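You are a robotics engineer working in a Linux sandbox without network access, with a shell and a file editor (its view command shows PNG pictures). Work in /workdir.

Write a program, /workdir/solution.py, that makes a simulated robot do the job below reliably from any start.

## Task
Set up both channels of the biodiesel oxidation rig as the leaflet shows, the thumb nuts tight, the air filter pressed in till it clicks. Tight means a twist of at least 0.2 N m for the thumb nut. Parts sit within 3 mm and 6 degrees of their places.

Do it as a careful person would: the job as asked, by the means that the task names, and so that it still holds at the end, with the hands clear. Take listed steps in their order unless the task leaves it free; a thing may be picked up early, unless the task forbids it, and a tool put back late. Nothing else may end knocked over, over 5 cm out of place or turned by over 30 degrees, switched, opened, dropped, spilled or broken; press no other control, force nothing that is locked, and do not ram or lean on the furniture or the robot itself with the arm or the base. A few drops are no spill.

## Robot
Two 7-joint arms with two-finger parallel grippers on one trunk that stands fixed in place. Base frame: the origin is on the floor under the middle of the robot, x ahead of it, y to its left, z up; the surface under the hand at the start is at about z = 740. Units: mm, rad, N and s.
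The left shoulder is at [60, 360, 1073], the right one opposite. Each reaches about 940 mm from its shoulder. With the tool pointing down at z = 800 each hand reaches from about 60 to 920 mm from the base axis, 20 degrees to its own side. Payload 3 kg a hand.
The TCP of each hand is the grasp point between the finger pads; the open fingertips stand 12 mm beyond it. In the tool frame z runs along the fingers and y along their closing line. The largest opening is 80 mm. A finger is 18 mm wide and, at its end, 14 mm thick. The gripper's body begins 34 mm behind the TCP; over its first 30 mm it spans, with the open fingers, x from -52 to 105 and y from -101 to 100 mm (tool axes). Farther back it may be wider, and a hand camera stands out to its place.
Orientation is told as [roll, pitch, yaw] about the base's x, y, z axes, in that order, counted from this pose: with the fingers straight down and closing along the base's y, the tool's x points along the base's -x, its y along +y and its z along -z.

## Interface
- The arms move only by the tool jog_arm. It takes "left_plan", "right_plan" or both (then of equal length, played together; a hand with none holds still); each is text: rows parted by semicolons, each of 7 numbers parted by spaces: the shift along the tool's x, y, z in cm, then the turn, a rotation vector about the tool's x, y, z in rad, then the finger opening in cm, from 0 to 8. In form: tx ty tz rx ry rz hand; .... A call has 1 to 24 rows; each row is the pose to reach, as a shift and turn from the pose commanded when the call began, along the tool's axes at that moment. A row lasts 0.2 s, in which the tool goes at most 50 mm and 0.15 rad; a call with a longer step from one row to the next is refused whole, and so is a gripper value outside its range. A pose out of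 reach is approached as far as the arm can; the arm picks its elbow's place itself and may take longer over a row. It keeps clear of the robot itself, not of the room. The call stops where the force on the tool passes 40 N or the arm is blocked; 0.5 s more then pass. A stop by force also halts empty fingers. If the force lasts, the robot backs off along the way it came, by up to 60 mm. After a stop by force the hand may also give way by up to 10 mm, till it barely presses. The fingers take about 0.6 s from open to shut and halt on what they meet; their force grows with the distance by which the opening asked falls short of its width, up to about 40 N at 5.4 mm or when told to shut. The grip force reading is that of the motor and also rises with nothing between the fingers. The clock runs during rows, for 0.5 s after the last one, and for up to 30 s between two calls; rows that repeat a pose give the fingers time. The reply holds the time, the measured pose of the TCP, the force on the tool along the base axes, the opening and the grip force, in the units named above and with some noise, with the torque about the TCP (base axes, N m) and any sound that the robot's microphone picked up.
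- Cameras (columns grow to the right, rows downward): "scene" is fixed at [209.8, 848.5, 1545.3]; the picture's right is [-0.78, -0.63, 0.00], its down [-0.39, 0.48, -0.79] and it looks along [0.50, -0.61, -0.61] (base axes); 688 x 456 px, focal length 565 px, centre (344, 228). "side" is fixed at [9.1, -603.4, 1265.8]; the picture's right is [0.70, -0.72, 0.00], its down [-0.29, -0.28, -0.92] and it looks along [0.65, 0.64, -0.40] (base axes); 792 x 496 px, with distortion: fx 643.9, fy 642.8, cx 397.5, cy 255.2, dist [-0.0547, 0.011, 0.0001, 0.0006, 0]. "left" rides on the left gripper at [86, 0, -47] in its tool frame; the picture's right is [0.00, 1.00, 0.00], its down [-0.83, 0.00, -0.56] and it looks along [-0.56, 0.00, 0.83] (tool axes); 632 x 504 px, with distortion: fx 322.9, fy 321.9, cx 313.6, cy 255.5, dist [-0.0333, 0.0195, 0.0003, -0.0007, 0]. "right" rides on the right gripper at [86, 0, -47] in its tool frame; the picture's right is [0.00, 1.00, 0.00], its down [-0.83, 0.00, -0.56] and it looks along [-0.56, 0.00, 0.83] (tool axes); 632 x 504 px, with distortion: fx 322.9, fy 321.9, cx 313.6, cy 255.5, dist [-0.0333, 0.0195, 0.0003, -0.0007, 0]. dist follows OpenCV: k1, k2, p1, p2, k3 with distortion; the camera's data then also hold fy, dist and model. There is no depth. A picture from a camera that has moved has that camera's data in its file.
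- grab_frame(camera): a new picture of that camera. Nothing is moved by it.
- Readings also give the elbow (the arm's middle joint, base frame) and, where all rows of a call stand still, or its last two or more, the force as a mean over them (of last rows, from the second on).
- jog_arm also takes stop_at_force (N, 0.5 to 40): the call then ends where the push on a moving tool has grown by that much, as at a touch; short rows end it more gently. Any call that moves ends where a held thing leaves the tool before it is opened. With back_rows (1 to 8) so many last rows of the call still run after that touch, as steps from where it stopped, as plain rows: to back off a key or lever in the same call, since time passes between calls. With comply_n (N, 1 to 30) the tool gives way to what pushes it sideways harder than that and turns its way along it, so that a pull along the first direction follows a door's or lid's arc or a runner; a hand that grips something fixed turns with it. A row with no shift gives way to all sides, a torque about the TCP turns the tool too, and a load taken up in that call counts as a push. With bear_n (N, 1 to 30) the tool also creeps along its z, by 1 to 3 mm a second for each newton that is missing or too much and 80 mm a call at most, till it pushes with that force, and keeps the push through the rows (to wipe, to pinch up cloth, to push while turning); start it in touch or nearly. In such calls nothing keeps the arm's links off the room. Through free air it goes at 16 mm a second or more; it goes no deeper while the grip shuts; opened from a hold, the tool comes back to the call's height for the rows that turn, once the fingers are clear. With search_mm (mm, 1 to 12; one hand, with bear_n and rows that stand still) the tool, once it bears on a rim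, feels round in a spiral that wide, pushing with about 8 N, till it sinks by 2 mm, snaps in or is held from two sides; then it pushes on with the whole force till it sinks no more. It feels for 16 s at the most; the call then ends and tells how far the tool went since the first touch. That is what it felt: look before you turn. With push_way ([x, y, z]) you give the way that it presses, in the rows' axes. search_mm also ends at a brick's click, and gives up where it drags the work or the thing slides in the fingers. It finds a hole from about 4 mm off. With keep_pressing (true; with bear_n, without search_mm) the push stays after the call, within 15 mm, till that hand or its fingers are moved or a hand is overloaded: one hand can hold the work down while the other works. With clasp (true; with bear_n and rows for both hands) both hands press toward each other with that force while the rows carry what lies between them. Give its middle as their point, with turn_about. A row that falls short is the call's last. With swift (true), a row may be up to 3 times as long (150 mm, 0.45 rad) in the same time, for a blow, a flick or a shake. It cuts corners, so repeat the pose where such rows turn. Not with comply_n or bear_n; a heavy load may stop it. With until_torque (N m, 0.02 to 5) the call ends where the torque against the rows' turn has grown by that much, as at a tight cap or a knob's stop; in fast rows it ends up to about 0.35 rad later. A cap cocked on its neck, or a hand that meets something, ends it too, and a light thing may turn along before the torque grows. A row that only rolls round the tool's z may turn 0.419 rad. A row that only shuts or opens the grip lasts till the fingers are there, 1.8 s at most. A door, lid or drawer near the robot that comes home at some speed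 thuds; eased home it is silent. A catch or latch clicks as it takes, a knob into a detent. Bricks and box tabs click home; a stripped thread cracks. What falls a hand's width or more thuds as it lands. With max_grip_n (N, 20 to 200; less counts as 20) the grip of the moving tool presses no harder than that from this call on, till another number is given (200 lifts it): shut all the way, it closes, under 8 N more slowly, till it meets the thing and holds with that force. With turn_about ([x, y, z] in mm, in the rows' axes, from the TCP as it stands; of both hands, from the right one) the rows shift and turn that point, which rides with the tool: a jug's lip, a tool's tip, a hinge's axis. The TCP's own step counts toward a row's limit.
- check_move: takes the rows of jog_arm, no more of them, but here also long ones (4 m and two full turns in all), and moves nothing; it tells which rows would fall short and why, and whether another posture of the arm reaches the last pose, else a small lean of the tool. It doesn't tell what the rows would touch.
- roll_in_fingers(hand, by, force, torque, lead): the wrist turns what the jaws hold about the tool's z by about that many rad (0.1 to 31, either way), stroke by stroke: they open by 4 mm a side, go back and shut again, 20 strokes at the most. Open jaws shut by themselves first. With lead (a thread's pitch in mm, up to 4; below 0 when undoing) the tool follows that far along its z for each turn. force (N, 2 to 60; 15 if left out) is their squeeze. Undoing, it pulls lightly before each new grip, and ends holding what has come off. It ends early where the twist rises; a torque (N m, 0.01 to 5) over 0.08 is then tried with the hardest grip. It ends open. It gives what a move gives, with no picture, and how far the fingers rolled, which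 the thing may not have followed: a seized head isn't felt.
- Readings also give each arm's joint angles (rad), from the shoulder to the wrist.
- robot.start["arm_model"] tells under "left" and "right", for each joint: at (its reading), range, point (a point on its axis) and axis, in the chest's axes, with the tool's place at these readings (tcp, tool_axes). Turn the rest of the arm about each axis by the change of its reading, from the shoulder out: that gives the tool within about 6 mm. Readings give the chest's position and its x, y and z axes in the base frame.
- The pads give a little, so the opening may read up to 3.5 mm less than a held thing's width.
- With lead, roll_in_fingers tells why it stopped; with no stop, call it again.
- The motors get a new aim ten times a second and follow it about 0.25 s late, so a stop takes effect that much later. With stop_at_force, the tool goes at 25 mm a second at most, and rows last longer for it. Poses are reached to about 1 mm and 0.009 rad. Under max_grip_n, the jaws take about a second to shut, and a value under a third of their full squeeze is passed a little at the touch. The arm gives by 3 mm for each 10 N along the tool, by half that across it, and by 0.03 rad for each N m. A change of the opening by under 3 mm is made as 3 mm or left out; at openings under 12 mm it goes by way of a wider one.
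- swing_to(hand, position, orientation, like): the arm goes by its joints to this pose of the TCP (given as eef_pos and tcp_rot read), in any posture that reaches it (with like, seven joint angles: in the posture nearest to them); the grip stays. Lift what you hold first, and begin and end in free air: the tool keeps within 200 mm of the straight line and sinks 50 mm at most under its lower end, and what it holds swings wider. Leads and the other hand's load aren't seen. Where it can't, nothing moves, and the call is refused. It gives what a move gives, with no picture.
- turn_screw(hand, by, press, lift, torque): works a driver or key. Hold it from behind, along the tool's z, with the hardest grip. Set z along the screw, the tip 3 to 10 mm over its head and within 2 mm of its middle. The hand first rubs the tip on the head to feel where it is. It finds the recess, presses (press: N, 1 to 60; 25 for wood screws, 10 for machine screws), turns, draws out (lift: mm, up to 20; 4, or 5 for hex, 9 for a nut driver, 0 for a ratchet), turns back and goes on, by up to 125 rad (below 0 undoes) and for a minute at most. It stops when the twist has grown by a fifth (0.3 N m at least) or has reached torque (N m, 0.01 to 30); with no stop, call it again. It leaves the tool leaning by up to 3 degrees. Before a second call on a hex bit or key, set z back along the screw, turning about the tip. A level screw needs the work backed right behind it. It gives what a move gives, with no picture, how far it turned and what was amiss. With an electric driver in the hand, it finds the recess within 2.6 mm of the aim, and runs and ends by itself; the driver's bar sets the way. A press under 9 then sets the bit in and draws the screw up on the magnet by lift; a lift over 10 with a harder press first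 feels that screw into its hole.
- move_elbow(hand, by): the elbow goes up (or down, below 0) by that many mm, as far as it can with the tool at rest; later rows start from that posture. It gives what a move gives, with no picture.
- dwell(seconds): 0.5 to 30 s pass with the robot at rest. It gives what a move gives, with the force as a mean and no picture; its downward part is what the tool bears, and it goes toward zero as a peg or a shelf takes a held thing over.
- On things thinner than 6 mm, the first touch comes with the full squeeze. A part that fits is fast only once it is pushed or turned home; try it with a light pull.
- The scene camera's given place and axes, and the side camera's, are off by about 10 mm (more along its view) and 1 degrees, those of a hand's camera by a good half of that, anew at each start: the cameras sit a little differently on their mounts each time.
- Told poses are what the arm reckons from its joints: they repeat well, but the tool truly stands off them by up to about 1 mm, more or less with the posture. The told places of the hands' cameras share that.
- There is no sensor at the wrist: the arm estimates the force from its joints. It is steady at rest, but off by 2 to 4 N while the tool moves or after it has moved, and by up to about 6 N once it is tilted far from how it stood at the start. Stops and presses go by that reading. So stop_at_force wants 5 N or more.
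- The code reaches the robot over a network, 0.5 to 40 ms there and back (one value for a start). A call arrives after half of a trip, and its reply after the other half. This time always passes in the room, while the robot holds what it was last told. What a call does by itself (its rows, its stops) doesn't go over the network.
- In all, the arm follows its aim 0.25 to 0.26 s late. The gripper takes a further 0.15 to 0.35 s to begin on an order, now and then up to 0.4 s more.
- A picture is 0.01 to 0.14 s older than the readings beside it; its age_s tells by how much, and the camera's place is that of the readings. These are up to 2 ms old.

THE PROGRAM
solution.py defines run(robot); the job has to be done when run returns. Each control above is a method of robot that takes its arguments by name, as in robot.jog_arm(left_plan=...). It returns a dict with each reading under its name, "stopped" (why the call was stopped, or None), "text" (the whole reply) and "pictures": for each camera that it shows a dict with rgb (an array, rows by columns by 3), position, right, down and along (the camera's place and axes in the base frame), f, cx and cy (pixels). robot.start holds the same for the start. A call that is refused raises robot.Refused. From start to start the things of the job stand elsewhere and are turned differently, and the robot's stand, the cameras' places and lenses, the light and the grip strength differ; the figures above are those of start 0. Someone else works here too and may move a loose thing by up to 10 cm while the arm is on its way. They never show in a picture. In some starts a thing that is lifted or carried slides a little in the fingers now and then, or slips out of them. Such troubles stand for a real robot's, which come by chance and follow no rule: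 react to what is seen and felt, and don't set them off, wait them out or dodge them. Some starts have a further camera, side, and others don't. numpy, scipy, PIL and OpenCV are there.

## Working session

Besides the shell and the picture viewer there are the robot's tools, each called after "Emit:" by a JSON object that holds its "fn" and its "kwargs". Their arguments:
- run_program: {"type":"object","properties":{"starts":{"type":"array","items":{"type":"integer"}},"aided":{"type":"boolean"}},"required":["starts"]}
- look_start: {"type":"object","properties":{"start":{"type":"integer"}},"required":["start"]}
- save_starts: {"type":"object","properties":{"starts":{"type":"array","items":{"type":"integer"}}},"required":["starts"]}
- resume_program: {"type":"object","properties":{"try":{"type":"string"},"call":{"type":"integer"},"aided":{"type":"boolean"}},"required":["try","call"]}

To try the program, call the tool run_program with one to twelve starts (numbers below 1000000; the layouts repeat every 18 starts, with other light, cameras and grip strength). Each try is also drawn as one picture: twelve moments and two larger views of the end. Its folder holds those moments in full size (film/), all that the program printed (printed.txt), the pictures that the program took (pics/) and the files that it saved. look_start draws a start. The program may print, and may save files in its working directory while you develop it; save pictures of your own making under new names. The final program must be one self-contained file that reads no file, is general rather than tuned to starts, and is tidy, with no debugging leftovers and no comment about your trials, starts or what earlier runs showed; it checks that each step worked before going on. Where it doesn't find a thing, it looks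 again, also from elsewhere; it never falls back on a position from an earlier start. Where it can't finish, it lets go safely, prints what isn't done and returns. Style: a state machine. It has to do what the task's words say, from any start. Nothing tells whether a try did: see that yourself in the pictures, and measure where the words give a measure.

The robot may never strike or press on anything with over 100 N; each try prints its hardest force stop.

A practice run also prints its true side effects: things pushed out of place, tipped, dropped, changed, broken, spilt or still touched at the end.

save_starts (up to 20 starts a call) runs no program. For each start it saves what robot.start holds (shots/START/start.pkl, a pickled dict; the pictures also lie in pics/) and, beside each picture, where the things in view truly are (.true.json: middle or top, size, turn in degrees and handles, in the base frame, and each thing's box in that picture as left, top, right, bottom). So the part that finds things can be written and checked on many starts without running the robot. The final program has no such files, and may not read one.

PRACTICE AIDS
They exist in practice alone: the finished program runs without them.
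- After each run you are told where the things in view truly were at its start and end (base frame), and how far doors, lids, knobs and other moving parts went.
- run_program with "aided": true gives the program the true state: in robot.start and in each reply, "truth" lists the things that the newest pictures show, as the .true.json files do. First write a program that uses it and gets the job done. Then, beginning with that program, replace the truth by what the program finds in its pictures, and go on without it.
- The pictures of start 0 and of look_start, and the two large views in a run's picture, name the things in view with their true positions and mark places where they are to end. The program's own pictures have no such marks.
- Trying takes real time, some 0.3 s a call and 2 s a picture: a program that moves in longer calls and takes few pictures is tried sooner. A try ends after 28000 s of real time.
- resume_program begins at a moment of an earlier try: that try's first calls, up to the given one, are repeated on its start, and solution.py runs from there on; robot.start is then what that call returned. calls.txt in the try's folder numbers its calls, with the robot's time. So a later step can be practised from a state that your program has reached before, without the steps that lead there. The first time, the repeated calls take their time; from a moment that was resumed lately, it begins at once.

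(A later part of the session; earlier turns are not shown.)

```bash
cd /workdir && cat src/e_planning.py
```

```text
# ---------------------------------------------------------------- holds and ways

TAKE, LET_GO = 9.0, 5.0    # how much wider than a part the fingers stand


@dataclass(frozen=True)
class Kind:
    """How a part is handled."""
    title: str
    grip: tuple          # the TCP's place on it
    width: float         # its width there
    entries: tuple       # heights over its seat at which it enters something, the first one first
    facings: tuple = ()  # the tool's possible headings on it, the better one first; none if it is round
    flat: bool = False   # whether it is too low for a leaning hand
    slack: float = 0.0   # how much higher it may be gripped
    short: float = 0.0   # how far over its seat the hand leaves it, to be pressed or screwed home


@dataclass
class Hold:
    """An arm's poses for taking a part and for putting it down, and the part's width in that grip."""
    merit: float
    arm: Arm
    take: np.ndarray
    put: np.ndarray
    width: float
    aim: str = "seat"    # or "aside" for a free spot, or "over" for the other hand
    room: float = TAKE


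TALLEST_LOOSE = 70.0
NEAR = 120.0    # how far from a part another one may be in the hand's way
PITCHES = (0, -0.2, 0.2, -0.4, 0.4)
ENDWISE = (np.pi, 0.0)
ACROSS = tuple(end + a for end in ENDWISE for a in (0, -0.12, 0.12, -0.24, 0.24))
KINDS = {"filter": Kind("air filter", (0, 0, 62), 22, (12,), short=8),
         "probe": Kind("temperature probe", (0, 0, 62), 14, (36,), slack=3),
         "sleeve": Kind("heat sleeve", (0, 0, 60), 46, (45,), slack=2),
         "tube": Kind("reaction tube", (0, 0, 112), 32, (55,)),
         "cup": Kind("measuring cup", (0, 0, 64), 50, (8,)),
         "cover": Kind("cup cover", (0, 0, 16.5), 54, (27, 7), ACROSS, flat=True),
         "head": Kind("tube head", (0, 0, 17), 38, (19, 7), ACROSS, flat=True),
         "nut": Kind("thumb nut", (0, 0, 16), 26, (11,), flat=True),
         "lance": Kind("air lance", (25, 0, 142.5), 12, (105, 12), ENDWISE[::-1]),
         "electrode": Kind("electrode", (0, 0, 78), 18, (58,), slack=4),
         "bridge": Kind("vapour bridge", (0, 0, 51.5), 12, (14,), ENDWISE)}


# For a part that has fallen over: the directions on it that point up when it lies on a level,
# and grips (x, z, width) that leave its usual one free for the other hand, the better ones first.
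SIDE, BOTTOM = (1, 0, 0), (0, 0, -1)
FALLEN = {"filter": ([SIDE], [(0, 30, 22), (0, 22, 22)]),
          "probe": ([SIDE], [(0, 38, 14)]),
          "sleeve": ([(1, 0, 0.07), BOTTOM], [(0, z, 40) for z in (22, 12, 30)]),
          "tube": ([SIDE], [(0, z, 32) for z in (60, 40, 70, 22)]),
          "cup": ([SIDE, BOTTOM], [(0, z, 50) for z in (24, 14, 34)]),
          "cover": ([(0.24, 0, -0.97)], [(0, -6, 42)]),
          "head": ([BOTTOM], [(0, -6, 24)]),
          "nut": ([BOTTOM], [(0, 0.5, 26)]),
          "lance": ([(0, 1, 0), (0, -1, 0)], [(25, 108, 59.7), (0, 108, 9.7), (50, 108, 9.7)]),
          "electrode": ([SIDE], [(0, z, 12) for z in (46, 34, 22)]),
          "bridge": ([(0, 1, 0)], [(0, 17, 65.7), (28, 17, 9.7), (-28, 17, 9.7)])}


def hand_boxes(opening):
    """The room that the hand takes, as boxes in the tool's frame."""
    boxes = [(-19, -101, -200, 19, 101, -34), (-52, -18, -200, -19, 18, -44), (72, -15, -200, 106, 15, -46),
             (19, -6, -200, 72, 6, -60), (-55, -55, -200, 55, 55, -95)]
    for thickness, tip in ((15, 12), (17.5, 5), (20, -1), (23, -8), (27, -15)):
        boxes += [(-10, opening / 2, -34, 10, opening / 2 + thickness, tip),
                  (-10, -opening / 2 - thickness, -34, 10, -opening / 2, tip)]
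    return np.array(boxes, float)


def no_go(middle):
    """A patch of the bench on which nothing is to be put."""
    shape = Shape()
    shape.cylinders = [(0, 0, 0, 1, NEAR - 20)]
    return Body(shape.done(), pose(*middle[:2], BENCH))


def hand_body(arm):
    shape = Shape()
    shape.boxes = hand_boxes(arm.gap)
    return Body(shape.done(), arm.tool)


def lowest(T, boxes):
    return T[2, 3] + np.minimum(boxes[:, :3] * T[2, :3], boxes[:, 3:] * T[2, :3]).sum(1).min()


def clearance(points, T, boxes, most=20.0):
    """The distance from the points to the boxes at pose T, up to most."""
    q = apply(inv(T), points)
    q = q[((q > boxes[:, :3].min(0) - most) & (q < boxes[:, 3:].max(0) + most)).all(1)]
    for box in boxes:
        gaps = np.maximum(np.maximum(box[:3] - q, q - box[3:]), 0)
        most = np.sqrt((gaps ** 2).sum(1).min(initial=most ** 2))
    return most


def obstacles(bodies):
    return np.vstack([apply(body.T, body.shape.skin) for body in bodies])


def within(points, middle, distance):
    return points[np.linalg.norm(points - middle, axis=1) < distance]


def rate(arm, tool, lift, boxes, points, most_turn=WRIST_TURN):
    """The merit of a tool pose, up to 10, from the room and the reach that it leaves; below 0 it can't be used."""
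    spare = min(arm.spare_reach(tool, most_turn), arm.spare_reach(raised(tool, lift), most_turn) + 3)
    room = clearance(points, tool, boxes, 7.0) if spare > 5 and lowest(tool, boxes) > BENCH else 0
    if room < 1.8:
        return -1.0
    return room + 0.15 * min(spare, 20) - 0.3 * abs(arm.winding(tool) - arm.azimuth(tool[:3, 3]))


def grips(arm, kind, T, rise, pitch, opening, points):
    """The tool's poses on a part at T, each with its merit."""
    grip = np.add(kind.grip, (0, 0, rise))
    middle = apply(T, grip)
    lean = min(lean_of(T), 1)
    near = points[(np.linalg.norm(points[:, :2] - middle[:2], axis=1) < 135 + 100 * lean) &
                  (points[:, 2] > middle[2] - 30 - 70 * lean)]
    near = np.vstack([near - back * T[:3, 2] for back in ((0, 20, 45) if lean > 0.1 else (0, 20) if pitch else (0,))])
    boxes, lift = hand_boxes(opening), max(BENCH + 170 - T[2, 3], 0)
    tools = [T @ tool_pose(grip, yaw, pitch) for yaw in kind.facings or np.linspace(-np.pi, np.pi, 144, endpoint=False)]
    return [(rate(arm, tool, lift, boxes, near), tool) for tool in tools]


def plan_hold(arm, kind, start, seat, crowd, points, to_beat=-9.0):
    """The best hold for bringing a part from start, clear of the crowd, to seat, clear of the points; or None."""
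    best, room = None, TAKE if np.linalg.norm((start - seat)[:2, 3]) > 5 else LET_GO
    for pitch in (0,) if kind.flat else (0, -0.08, 0.08, -0.16, 0.16, -0.24, 0.24, -0.32, 0.32, -0.4, 0.4):
        for rise in np.unique((0, kind.slack)):
            cost = 12 * abs(pitch) + 0.2 * rise
            if 10 - cost < to_beat + 0.5:
                continue
            puts = grips(arm, kind, seat, rise, pitch, kind.width + LET_GO, points)
            if max(merit for merit, _ in puts) <= max(to_beat + cost, 0):
                continue
            takes = grips(arm, kind, start, rise, pitch, kind.width + room, crowd)
            if not kind.facings:
                takes, puts = ([max(options, key=lambda option: option[0])] for options in (takes, puts))
            for rank, ((a, take), (b, put)) in enumerate(zip(takes, puts)):
                merit = min(a, b) - cost - 0.2 * rank
                if min(a, b) > 0 and merit > to_beat:
                    best, to_beat = Hold(merit, arm, take, put, kind.width, room=room), merit
    return best


def downward(closing):
    """The steepest direction for fingers that close along this one."""
    return unit(closing * closing[2] - UP)


def pointing(along, closing):
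    """The turn of a tool whose fingers point and close along these directions."""
    R = np.eye(4)
    R[:3, :3] = np.c_[np.cross(closing, along), closing, along]
    return R


def least_rise(tool, width):
    """How far the tool has to be drawn back for the open hand to clear the bench."""
    return max(BENCH + 0.6 - lowest(tool, hand_boxes(min(width + TAKE, WIDE_OPEN))), 0) / -tool[2, 2]


def plate_grips(part):
    """All firm grips on a cover or a head, as (cost, the tool's pose, width)."""
    outline = part.shape.samples[part.shape.samples[:, 2] == 15, :3]
    for yaw in np.arange(-np.pi, np.pi, 0.05):
        tool = tool_pose((0, 0, part.kind.grip[2]), yaw)
        q = apply(inv(tool), outline)
        a, b = q[q[:, 1].argmin()], q[q[:, 1].argmax()]
        width, skew = b[1] - a[1], abs(b[0] - a[0])
        for pitch in PITCHES if width < WIDE_OPEN - 3 and skew < 19 else ():
            grip = tool @ pose(*(a + b)[:2] / 2, 6) @ turn(y=pitch) @ pose(z=-6)
            yield 0.3 * skew + 8 * abs(pitch), part.T @ grip, width
        if part.name == "cover":
            yield 4.0, part.T @ tool_pose((12, 0, 28), yaw), 12.8


def cross_grips(part, places):
    """Grips across a fallen part at these places (x, z, width), as (cost, the tool's pose, width)."""
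    axis, on_end = part.T[:3, 2], part.T[2, 2] < -0.9
    for angle in part.kind.facings or np.arange(0, 2 * np.pi, 0.1):
        closing = part.T[:3, :3] @ (np.cos(angle), np.sin(angle), 0)
        R = pointing(axis if on_end else downward(closing), closing)
        for (rank, (x, z, width)), pitch in product(enumerate(places), PITCHES) if abs(closing[2]) < 0.45 else ():
            take = pose(*apply(part.T, (x, 0, z))) @ R @ turn(y=pitch)
            for rise in np.arange(least_rise(take, width), 4 if on_end else 9.6, 1.5):
                yield 0.5 * rank + 6 * abs(pitch) + 6 * abs(closing[2]) + 0.08 * rise ** 2, take @ pose(z=-rise), width


def pinches(points):
    """The places (x, y, z, width) at which pads that close along y would meet two opposite sides of these points."""
    (x0, _, z0), (x1, _, z1) = points.min(0), points.max(0)
    for x in np.arange(x0 + 4, x1 - 3, 6):
        column = points[np.abs(points[:, 0] - x) < 9]
        for z in np.arange(z0 - 8, z1 - 4, 2):
            q = column[column[:, 2] < z + 12] - (x, 0, z)
            if len(q):
                lo, hi = q[:, 1].min(), q[:, 1].max()
                ends = np.array([q[np.abs(q[:, 1] - y) < 0.5].mean(0) for y in (lo, hi)])[:, ::2]
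                on_pads = (np.abs(ends - (0, 2)) < (5, 7.5)).all()
                if on_pads and 5 < hi - lo < WIDE_OPEN - TAKE and np.linalg.norm(ends[0] - ends[1]) < 4:
                    yield x, (lo + hi) / 2, z, hi - lo


def fallen_grips(part):
    """All grips that will do for shifting a fallen part, as (cost, the tool's pose, width)."""
    skin = apply(part.T, part.shape.skin)
    ways = [(np.cos(a), np.sin(a), 0) for a in np.arange(32) * np.pi / 16] + [UP, -UP]
    for closing, pitch in product(np.array(ways) @ part.T[:3, :3].T, PITCHES + (-0.7, 0.7)):
        R = pointing(downward(closing), closing) @ turn(y=pitch)
        for *place, width in pinches(apply(inv(R), skin)) if abs(closing[2]) < 0.6 else ():
            take = R @ pose(*place)
            lever = np.linalg.norm(apply(inv(take), skin.mean(0)) * (1, 0, 0.7))
            cost = 4 * abs(pitch) + 4 * abs(closing[2]) + 0.1 * lever
            if clearance(skin, take, hand_boxes(width + TAKE), 3.0) > 2.5:
                yield from ((cost + 15 * abs(skew), take @ turn(z=skew), width) for skew in (0, -0.13, 0.13))


def overhung(points, part):
    """The points round a part, and those below them: what a hand has to pass that comes down on it."""
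    points = within(points, part.middle, 220)
    high = points[points[:, 2] > part.middle[2] + 10]
    return np.vstack([points] + [high - depth * UP for depth in (15, 35, 60)])


def plan_shift(arm, part, spot, crowd, points):
    """The best hold for moving a part to a spot on the bench, or None."""
    if part.askew:
        options, crowd = fallen_grips(part), overhung(crowd, part)
        shift = pose(*spot[:3, 3] - (*part.middle[:2], apply(part.T, part.shape.skin)[:, 2].min()))
    elif part.kind.facings:
        options, shift = plate_grips(part), spot @ inv(part.T)
    else:
        return plan_hold(arm, part.kind, part.T, spot, crowd, points)
    best, crowd, points = None, within(crowd, part.middle, 200), within(points, spot[:3, 3], 200)
    for cost, take, width in sorted(options, key=lambda option: option[0]):
        if best is None or 10 - cost > best.merit:
            boxes = hand_boxes(min(width + TAKE, WIDE_OPEN))
            put = raised(shift @ take, max(BENCH + 0.5 - lowest(shift @ take, boxes), 0) * part.askew)
            merit = rate(arm, take, 100, boxes, crowd)
            merit = merit if merit < 0 else min(merit, rate(arm, put, 100, boxes, points))
            if merit > 0 and (best is None or merit - cost > best.merit):
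                best = Hold(merit - cost, arm, take, put, width)
    return best


def free_spots(arm, part, rig, points):
    """Places on the bench that have room for the part, from the arm's side round to the rig's front."""
    spots = [pose(*apply(rig, (x, y * arm.side, 0))) for y in (*range(230, 480, 30), *range(200, -200, -30))
             for x in (-120, -160, -80)]
    radius = part.shape.radius if part.askew else part.shape.hi[0]
    around = np.array([[-radius, -radius, 0, radius, radius, part.shape.hi[2]]])
    return (spot for spot in spots if arm.reaches(spot[:3, 3]) and clearance(points, spot, around) > 12)


def plan_aside(arms, part, rig, yaw, crowd, points, is_handy=lambda spot: True):
    """A hold for moving a part to a free and handy spot; or None."""
    for arm in arms:
        spots = (spot @ pose(yaw=yaw) for spot in free_spots(arm, part, rig, points))
        for spot in islice(filter(is_handy, spots), 4):
            hold = plan_shift(arm, part, spot, crowd, points)
            if hold:
                hold.aim = "aside"
                return hold
    return None


def plan_rescue(arms, part, points):
    """The best hold for lifting a fallen part and holding it out to the other hand, the camera away from its top."""
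    best, points = None, overhung(points, part)
    options = sorted(cross_grips(part, FALLEN[part.name][1]), key=lambda grip: grip[0])
    for (cost, take, width), arm in product(options, arms):
        if take[:3, 0] @ part.T[:3, 2] < 0.01 and (best is None or 10 - cost > best.merit):
            merit = rate(arm, take, 150, hand_boxes(min(width + TAKE, WIDE_OPEN)), points, np.pi)
            if merit > 0 and (best is None or merit - cost > best.merit):
                best = Hold(merit - cost, arm, take, take, width, "over")
    return best


def plan_way(arm, target, points, opening, load):
    """Corners of the lowest clear way to the target; load is a body given in the tool's frame."""
    start, boxes = arm.goal, hand_boxes(opening)
    below = max(12, apply(load.T, load.shape.skin)[:, 2].max()) if load else 12
    for height in max(min(start[2, 3], target[2, 3]), BENCH + TALLEST_LOOSE + below + 8) + np.arange(0, 300, 8):
        a, b = (raised(T, max(height - T[2, 3], 0)) for T in (start, target))
        high = points[points[:, 2] > height - (170 if load else 50)]
        if all(clearance(high, T, boxes) > 12 and
               (load is None or clearance(high, T @ load.T, load.shape.bounds) > 12)
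               for T in [a] + arm.way(a, b, 15)):
            break
    corners = [a] * bool(height > start[2, 3]) + [b] * bool(height > target[2, 3])
    return corners + [target]
```

```bash
cd /workdir && sed -n 1,450p src/f_job.py
```

```text
# ---------------------------------------------------------------- what is known of the bench

LOOSE = ("cover", "head", "cup", "sleeve", "nut")
EARED = ("cover", "head")
# The share of a part's edges that has to meet a picture's edges for it to count as seen, if not a half.
LEAST_SHARE = {"tube": 0.4, "cup": 0.35, "nut": 0.65, "sleeve": 0.52, "cover": 0.62, "head": 0.62, "probe": 0.66}


def note(*words):
    pass


class Part(Body):
    """A part of the job; step is the step that it has fulfilled, if any."""

    def __init__(self, name, T):
        super().__init__(SHAPES[name], T)
        self.name, self.kind = name, KINDS[name]
        self.least_share = LEAST_SHARE.get(name, 0.5)
        self.step = None

    @property
    def askew(self):
        """Whether it leans or lies, other than high up in a hand."""
        return lean_of(self.T) > 0.1 and self.middle[2] < BENCH + 200

    @property
    def fallen(self):
        return self.askew and lean_of(self.T) > 1.2


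def spanning(a, b, offset):
    """The upright pose whose x axis runs from a to b, with their middle at offset on it."""
    return pose(*(a + b) / 2, np.arctan2(b[1] - a[1], b[0] - a[0])) @ pose(-offset)


def upright(T):
    return pose(*T[:3, 3], yaw_of(T))


def turns_of(name):
    return [pose(yaw=a) for a in (np.arange(0, 6.2, 0.3) if KINDS[name].facings else [0])]


def leanings(name):
    """Directions on a part, one of which points nearly up however it leans."""
    return [(np.sin(a) * np.cos(b), np.sin(a) * np.sin(b), np.cos(a)) for a in np.arange(0.15, np.pi, 0.3)
            for b in (np.arange(0, 2 * np.pi, 0.45 / np.sin(a)) if KINDS[name].facings else [0])]


def places_round(spot, half):
    return [np.array([x, y, BENCH]) for x, y, _ in spot + grid(half, 60)]


def shown_twice(views, places):
    return [place for place in places if sum(view.inside(view.project(place)) for view in views) >= 2]


def spread_of(name, held_up):
    """How far a part may be off a guess, standing on the bench or held up by a hole."""
    return 3, 3, 0.3 * held_up, 0.03 * held_up, 0.03 * held_up, 0.15 * bool(KINDS[name].facings)


class Bench:
    """The rig, the racks and the parts, as last seen."""

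    def __init__(self, rig):
        self.rig, self.racks, self.slots, self.parts = rig, [], [], []

    def scene(self, without=None):
        return [self.rig] + self.racks + [part for part in self.parts if part is not without]

    def free(self, *names):
        return [part for part in self.parts if part.name in names and part.step is None]

    def placed(self, name, side):
        return next(part for part in self.parts if part.step == (name, side))

    def lacking(self, name):
        return sum(step[0] == name for step in STEPS) - sum(part.name == name for part in self.parts)

    def seat(self, name, side):
        """The pose that a part has when it is home."""
        rig = self.rig.T
        if name in ("lance", "electrode", "bridge"):
            head, cover = self.placed("head", side).T, self.placed("cover", side).T
            if name == "lance":
                return spanning(apply(head, (-7, 0, 15)), apply(rig, (PORT_X, side * PORT_Y, 141)), 25) @ pose(z=-105)
            if name == "bridge":
                return spanning(apply(head, (7, 0, 15)), apply(cover, (12, 0, 23)), 0) @ pose(z=-14)
            return pose(*apply(cover, (-9, 0, 15 - 58)))
        return rig @ {"filter": pose(AIR_X, 0, DECK - 12), "probe": pose(PROBE_X, 0, DECK - 36),
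                      "sleeve": pose(0, side * WELL_Y, 10), "tube": pose(0, side * WELL_Y, 13),
                      "cup": pose(0, side * RING_Y, DECK), "cover": pose(0, side * RING_Y, 118, -side * np.pi / 2),
                      "head": pose(0, side * WELL_Y, 126, side * np.pi / 2), "nut": pose(0, side * POST_Y, 141)}[name]

    def hosts(self, name, side):
        """The parts that this one goes into."""
        names = {"lance": ("head",), "electrode": ("cover",), "bridge": ("head", "cover")}.get(name, ())
        return [self.placed(host, side) for host in names]

    def missing(self):
        return [name for name in KINDS if self.lacking(name) > 0]

    def is_vacant(self, body):
        """Whether a body is over the bench, and not inside anything known."""
        points = apply(body.T, body.shape.middle + 0.9 * (body.shape.skin[::5] - body.shape.middle))
        near = [other for other in self.scene()
                if np.linalg.norm(other.middle - body.middle) < other.shape.radius + body.shape.radius]
        inside = sum(other.shape.contains(apply(inv(other.T), points)).sum() for other in near)
        return inside < 0.1 * len(points) and -220 < apply(inv(self.rig.T), body.middle)[0] < 170

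    def is_empty(self, name, T):
        """Whether no part of this name is known to be in the slot or seat T."""
        return all(np.linalg.norm((part.T - T)[:2, 3]) > 12 for part in self.parts if part.name == name)

    def is_jammed(self, part):
        """Whether it is the probe, stuck aslant in a rack, out of which its thin shaft would only come by force."""
        tip = apply(part.T, [(0, 0, 8)])
        in_rack = any(rack.shape.contains(apply(inv(rack.T), tip))[0] for rack in self.racks)
        return part.name == "probe" and part.askew and in_rack

    def below(self, point):
        """The spot to look at for what has come down from this point."""
        x, y, _ = apply(inv(self.rig.T), point)
        return apply(self.rig.T, (x, y, 85 if abs(x) < 75 and abs(y) < 160 else 25))

    def berth(self, part, arm):
        """A place where the arm can leave the part upright: a slot if there is one, else a spot on the bench."""
        taken = [other.T for other in self.parts if other is not part]
        slots = [slot for kind, slot in self.slots if kind == part.name and arm.reaches(apply(slot, part.kind.grip))
                 and not is_among(slot, taken, np.inf)]
        return next(chain(slots, free_spots(arm, part, self.rig.T, obstacles(self.scene(part)))), upright(part.T))

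    def find_racks(self, views, places):
        turns = [pose(yaw=yaw_of(self.rig.T) + a) for a in np.arange(-0.3, 0.31, 0.075)]
        for name, slots in SLOTS.items():
            if all(rack.shape is not SHAPES[name] for rack in self.racks):
                for share, found in seek(views, full_rack(name), self.scene(), places, turns, 30, 6,
                                         (6, 6, 0, 0, 0, 0.05), allowed=self.is_vacant):
                    note(name, share, untwist(found.T))
                    if share > 0.5:
                        self.racks.append(Body(SHAPES[name], found.T))
                        self.slots += [(kind, found.T @ slot) for kind, slot in slots]
                        self.parts += [Part(kind, found.T @ slot) for kind, slot in slots]

    def standing(self, name, views, places, count=1):
        """Fits of parts that stand at these places."""
        return seek(views, SHAPES[name], self.scene(), places, turns_of(name), 30, 3, spread_of(name, False), count,
                    allowed=self.is_vacant)

    def in_hole(self, name, views, T, depth=0.0):
        """Fits of a part that stands in the slot or seat T, up to depth over it."""
        spread = np.add(spread_of(name, True), (0, 0, min(depth, 2), 0, 0, 0))
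        turns = [pose(yaw=yaw_of(T)) @ R for R in turns_of(name)]
        return seek(views, SHAPES[name], self.scene(), [T[:3, 3]], turns, 0 if depth else 4, 2, spread,
                    heights=np.arange(0, depth + 1, 2.0))

    def caught(self, name, views, slot):
        """Fits of a part that hangs by one leg in a hole of its slot, leaning or swung round."""
        leg, depth = OUTER_LEG.get(name, 0), BENCH + RACK_TOP - slot[2, 3]
        mouths = shown_twice(views, [apply(slot, (x, 0, depth)) for x in {leg, -leg}])
        turns = [pose(yaw=yaw) @ turn(y=lean) @ pose(leg, 0, -sunk) for lean, sunk, yaw in
                 product(np.arange(0, 1.15, 0.12), np.arange(depth - 1, 0, -6), np.arange(0, 2 * np.pi, 0.13))]
        spread = 3, 3, 3, 0.08, 0.08, 0.08 * bool(KINDS[name].facings)
        return seek(views, SHAPES[name], self.scene(), mouths, turns, 2, 2, spread, count=2, heights=(0.0, 3.0))

    def lying(self, name, views, places, ups):
        """Fits of parts that lie at these places or on a rack."""
        tops = [apply(rack.T, (0, y, z)) for rack in self.racks
                for y in (-80, -27, 27, 80) for z in (RACK_TOP, RACK_TOP - 8)]
        return seek_fallen(views, SHAPES[name], self.scene(), places + shown_twice(views, tops), ups, self.is_vacant)

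    def perched(self, name, views, spot):
        """Fits of parts that rest anyhow on other things, sought where their colour shows."""
        shape, scene = SHAPES[name], self.scene()
        places = list(islice(colour_patches(views, shape.colour, scene, spot), 5 if shape.colour == "black" else 2))
        note("patches", name, np.array(places))
        return seek_fallen(views, shape, scene, places, leanings(name), self.is_vacant, perched=True)

    def add_standing(self, name, looks, count, margin=0.0):
        """Add up to count parts that stand on the bench; looks are pairs of views and the places that they show."""
        found = [pair for views, places in looks for pair in self.standing(name, views, places, count)]
        for share, body in sorted(found, key=lambda pair: -pair[0]):
            part = Part(name, body.T)
            note("standing", name, share, untwist(body.T), count and share > part.least_share + margin and self.is_vacant(part)) if share > part.least_share - 0.1 else None
            if count and share > part.least_share + margin and self.is_vacant(part):
                self.parts.append(part)
                count -= 1

    def add_missing(self, name, views, spot, step, closely):
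        """Add a part near the spot in its likeliest pose: standing, in a hole, lying or, if sought closely, leaning."""
        deck = [apply(self.rig.T, (x, y, DECK)) for x in (-32, 24) for y in range(-135, 136, 54)]
        least, places = Part(name, np.eye(4)).least_share, shown_twice(views, places_round(spot, 180) + deck)
        found = self.standing(name, views, places) if name in LOOSE else []
        slots = [slot for kind, slot in self.slots if kind == name and self.is_empty(name, slot)]
        found += [pair for slot in slots for pair in self.in_hole(name, views, slot)]
        if name == step[0] and self.is_empty(name, self.seat(*step)):
            found += self.in_hole(name, views, self.seat(*step), KINDS[name].entries[-1])
        found += self.lying(name, views, places, FALLEN[name][0])
        if all(share < least + 0.2 for share, _ in found):
            found += [pair for slot in slots if not SHAPES[name].clear for pair in self.caught(name, views, slot)]
            found += self.perched(name, views, spot) if SHAPES[name].colour else []
        if closely and all(share < least + 0.2 for share, _ in found):
            found += self.lying(name, views, places, leanings(name))
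        for share, body in sorted(found, key=lambda pair: -pair[0])[:3]:  # dev
            note("  try", name, share, evidence(views, body, self.scene()), body.middle, lean_of(body.T))
        bodies = [body for share, body in found if share > least - 0.03]
        if bodies:
            self.parts.append(Part(name, max(bodies, key=lambda body: evidence(views, body, self.scene())).T))
            note("found", name, self.parts[-1].middle, lean_of(self.parts[-1].T))

    def locate(self, part, view):
        """Find a part again near its known place. Returns whether it is there."""
        body = Body(part.shape, part.T)
        spread = (3, 3, 0.5, 0.04, 0.04, 0.1) if part.askew else spread_of(part.name, part.T[2, 3] > BENCH + 1)
        share = refit(view, body, self.scene(part), grid(6, 1.5), spread, part.middle if part.askew else part.T[:3, 3])
        note("located", share, untwist(inv(part.T) @ body.T) * [1, 1, 1, 1e3, 1e3, 1e3])
        if share > part.least_share:
            part.T = body.T
        return share > part.least_share

    def strike_gone(self, views, most):
        """Strike the loose parts of which the views show less than most of what they should."""
        for part in self.free(*LOOSE):
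            trial = Body(part.shape, part.T)
            unknown = Unknown([trial], (1.5, 1.5, 0, 0, 0, 0.03), room_axes(part, part.T[:3, 3]))
            (share,), (seen,) = fit(views, [trial], [unknown], self.scene(part), (4, 2.5, 1.5))
            note("review", part.name, share, seen) if seen > 30 and share < 0.5 else None
            if seen > 60 * len(views) and share < max(most * part.least_share, 0.2):
                self.parts.remove(part)

    def review(self, view, spot):
        """Strike the loose parts that have gone from this view, and add those that have come into it."""
        self.strike_gone([view], 0.3)
        for name in LOOSE:
            if self.free(name) or self.lacking(name) > 0:
                self.add_standing(name, [([view], places_round(spot, 120))], max(self.lacking(name), 1), 0.1)


# ---------------------------------------------------------------- the job

CHANNELS = {1: " of channel A", -1: " of channel B", 0: ""}
STEPS = [("filter", 0), ("probe", 0), ("sleeve", -1), ("sleeve", 1), ("tube", -1), ("tube", 1), ("cup", 1), ("cup", -1),
         ("cover", -1), ("cover", 1), ("head", 1), ("head", -1), ("nut", -1), ("nut", 1), ("lance", -1), ("lance", 1),
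         ("electrode", 1), ("electrode", -1), ("bridge", 1), ("bridge", -1)]
THREAD_PITCH = 1.25
NUT_TORQUE = 0.45
SEATED = 2.5
MOST_SETBACKS = 14
BETWEEN_HANDS = (-120, -50, 0)    # a place in front of the rig that both hands reach


class Job:
    """The state machine. Each state is a method that returns the next one.

    Once:           find_rig > calibrate > search
    For each step:  choose > approach > grasp > carry > align > (thread) > insert > release > check
    For a nut:      ... > insert > engage > tighten > check
    On the way:     press (the filter), move_aside (a neighbour), present > take_over (a fallen part),
                    draw_out (a leaning one), reseat, put_back
    After a mishap: recover or back_off > search
    At the end:     finish
    """

    def __init__(self, robot):
        self.robot = robot
        self.arms = {side: Arm(robot, name) for side, name in ((1, "left"), (-1, "right"))}
        self.arm = self.arms[1]
        self.bench = None
        self.todo = list(STEPS)
        self.setbacks = 0
        self.part = self.hold = None
        self.held = None    # the held part's pose in the tool's frame
        self.origin = None  # where the held part can be put back
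        self.spot = None    # where a missing part is looked for first

    def run(self, state=None):
        state = state or self.find_rig
        while state:
            note("STATE", state.__name__, self)
            try:
                state = state()
            except Slipped:
                state = self.retry(self.recover)
            except (Blocked, self.robot.Refused):
                note("BLOCKED", sys.exc_info()[1], self.arm.reply["stopped"])
                state = self.retry(self.back_off)
        for name, side in self.todo:
            print("Not done: the %s%s" % (KINDS[name].title, CHANNELS[side]))

    def retry(self, state):
        """Count a setback. Returns the state to go on with, or the way out once a step has had too many."""
        self.setbacks += 1
        note("SETBACK", self.setbacks, state.__name__)
        if self.setbacks <= MOST_SETBACKS:
            return state
        return self.finish if self.setbacks <= MOST_SETBACKS + 2 else None

    # ---- moving and looking

    def use(self, arm):
        """Make this the working arm, with the other one out of its way."""
        self.rest(self.arms[-arm.side])
        self.arm = arm

    def rest(self, arm):
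        parked = tool_pose(arm.shoulder + (380, 110 * arm.side, -20))
        if np.linalg.norm((arm.goal - parked)[:3, 3]) > 30:
            self.travel(arm, parked)
            arm.raise_elbow()

    def travel(self, arm, target, opening=None):
        """Go up, over all that stands in the way, and down to the target; the fingers move only on high."""
        arm.local = arm.frame
        load = Body(self.part.shape, self.held) if self.held is not None and arm is self.arm else None
        points = obstacles(self.bench.scene(self.part if load else None))
        corners = plan_way(arm, target, points, opening or arm.opening, load)
        if opening is not None:
            if opening > arm.opening and len(corners) > 1:
                arm.move(corners.pop(0))
            arm.opening = opening
        arm.move(*corners, step=35 if load else 48)

    def look(self, arm, hosts=()):
        """A picture, with its place set right by the fixed things in it."""
        view = arm.look()
        if self.held is not None and arm is self.arm:
            self.part.T = view.T @ inv(arm.mount) @ self.held
        unknowns = [Unknown([view], ARM_PLAY)]
        unknowns += [Unknown([host], (0.5, 0.5, 0.2, 0.003, 0.003, 0.02)) for host in hosts]
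        before = view.T  # dev
        shares, seen = \
        fit([view], [self.bench.rig] + self.bench.racks + list(hosts), unknowns, self.bench.scene(), (4, 2.5, 2, 1.5))
        note("look", untwist(inv(before) @ view.T) * [1, 1, 1, 1e3, 1e3, 1e3], shares, seen, *[u.value for u in unknowns[1:]])
        arm.trust(view)
        return view

    # ---- states: getting to know the bench

    def first_views(self):
        """Views of the room's middle: those of the start, then new ones."""
        for arm in self.arms.values():
            yield arm.view_of(self.robot.start["pictures"][arm.name])
        for x, yaw in ((500, -0.3), (620, -0.7), (420, 0)):
            for arm in self.arms.values():
                arm.move(tool_pose((x, 200 * arm.side, 1080), yaw * arm.side))
                yield arm.look()

    def find_rig(self):
        """Find roughly where the rig stands."""
        turns = [pose(yaw=a) for a in np.arange(-0.48, 0.5, 0.06)]
        places = [(x, y, BENCH) for x in range(560, 900, 100) for y in range(-300, 301, 100)]
        for view in self.first_views():
            for share, rig in seek([view], SHAPES["rig"], [], places, turns, 52, 6, (10, 10, 10, 0.03, 0.03, 0.05)):
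                if share > 0.65:
                    self.bench = Bench(Body(SHAPES["rig"], pose(*rig.T[:2, 3], BENCH, yaw_of(rig.T))))
                    return self.calibrate
        return self.finish

    def calibrate(self):
        """Learn from views of the rig how each camera sits, and look over the bench with it."""
        rig, looks = self.bench.rig, []
        for side, arm in self.arms.items():
            self.use(arm)
            sightings = self.sight_rig(arm)
            if len(sightings) < 3:
                return self.retry(self.calibrate)
            told = arm.calibrate(sightings)
            if side == 1:
                rig.T = told
            arm.frame = arm.local = rig.T @ inv(told)
            note("calibrated", len(sightings), untwist(inv(MOUNT) @ arm.mount), untwist(told), arm.offsets)
            views = [sightings[-1][0]]
            views[0].T = arm.frame @ views[0].T
            for x, y in ((-140, 200), (-120, 330)):
                self.travel(arm, rig.T @ tool_pose((x, y * side, 250)))
                views.append(self.look(arm))
            places = [apply(rig.T, (x, y * side, 0)) for x in range(-200, 101, 60) for y in range(-60, 540, 60)]
            self.bench.find_racks(views[1:], places)
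            looks.append((views, places))
        for name in LOOSE:
            self.bench.add_standing(name, looks, 2)
        self.spot = rig.T[:3, 3]
        return self.search

    def sight_rig(self, arm):
        """Views from several sides, each with the rig as that view alone places it."""
        rig, sightings = self.bench.rig, []
        spot = apply(rig.T, (-5, 25 * arm.side, 70))
        ahead = arm.azimuth(spot)
        for back, distance, yaw, pitch in ((0, 250, ahead + 1.4 * arm.side, 0), (0, 240, ahead, -0.45),
                                           (0, 250, ahead - 1.4 * arm.side, 0), (50, 290, 0, 0)):
            self.travel(arm, facing(spot - (back, 0, 0), distance + 7 * self.setbacks, yaw, pitch))
            view = arm.look()
            found = seek([view], rig.shape, [], [rig.T[:3, 3]], [pose(yaw=yaw_of(rig.T))], 42, 3,
                         (10, 10, 10, 0.03, 0.03, 0.03), heights=np.arange(-30, 31, 6))
            sightings += [(view, body) for share, body in found if share > 0.6]
        return sightings

    def views_of(self, spot):
        """Views of a spot on the bench from up to three sides."""
        arm, views = self.arms[1 if spot[1] > 0 else -1], []
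        for yaw in (0, 1.3, -1.3):
            tool = facing(spot, 240, arm.azimuth(spot) + yaw)
            while clearance(obstacles(self.bench.scene()), tool, hand_boxes(WIDE_OPEN)) < 20:
                tool = raised(tool, 10)
            if arm.spare_reach(tool) > 0:
                self.use(arm)
                self.travel(arm, tool)
                views.append(self.look(arm))
        return views

    def search(self):
        """Look at one place after another till no part is missing."""
        bench, step = self.bench, self.todo[0]
        spots = [bench.below(apply(bench.rig.T, (x, y, 0))) for x in (-120, 40) for y in range(-525, 526, 150)]
        spots.sort(key=lambda spot: np.linalg.norm(spot - self.spot))
        for spot in [self.spot] + spots[:4] + [self.spot] + spots[4:]:
            if not bench.missing():
                break
            views = self.views_of(spot)
            note("search", bench.missing(), spot, len(views))
            bench.find_racks(views, places_round(spot, 120))
            bench.strike_gone(views, 0.8)
            for name in bench.missing():
                bench.add_missing(name, views, spot, step, spot is self.spot)
        return self.choose if bench.free(step[0]) else self.finish

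    def miss(self):
        """The part is not where it should be."""
        self.spot = self.bench.below(self.part.middle)
        if self.part in self.bench.parts:
            self.bench.parts.remove(self.part)
        return self.retry(self.search)

    # ---- states: taking a part

    def plan(self, arms, hands=(), patches=()):
        """The best hold of these arms for bringing the part to its seat, else nearer to that end; or None."""
        part, hold, scene, rig = self.part, None, self.bench.scene(self.part), self.bench.rig.T
        crowd, points = obstacles(scene + list(hands)), obstacles(scene + list(patches))
        name, side = next(step for step in self.todo + STEPS if step[0] == part.name)
        seat = raised(self.bench.seat(name, side), part.kind.short)
        for arm in arms if self.todo[0][0] == name and not part.fallen else ():
            hold = plan_hold(arm, part.kind, part.T, seat, crowd, points, hold.merit + 1 if hold else -9) or hold
        if part.askew:
            return hold or plan_rescue(arms, part, crowd) or plan_aside(arms, part, rig, 0, crowd, points)
```

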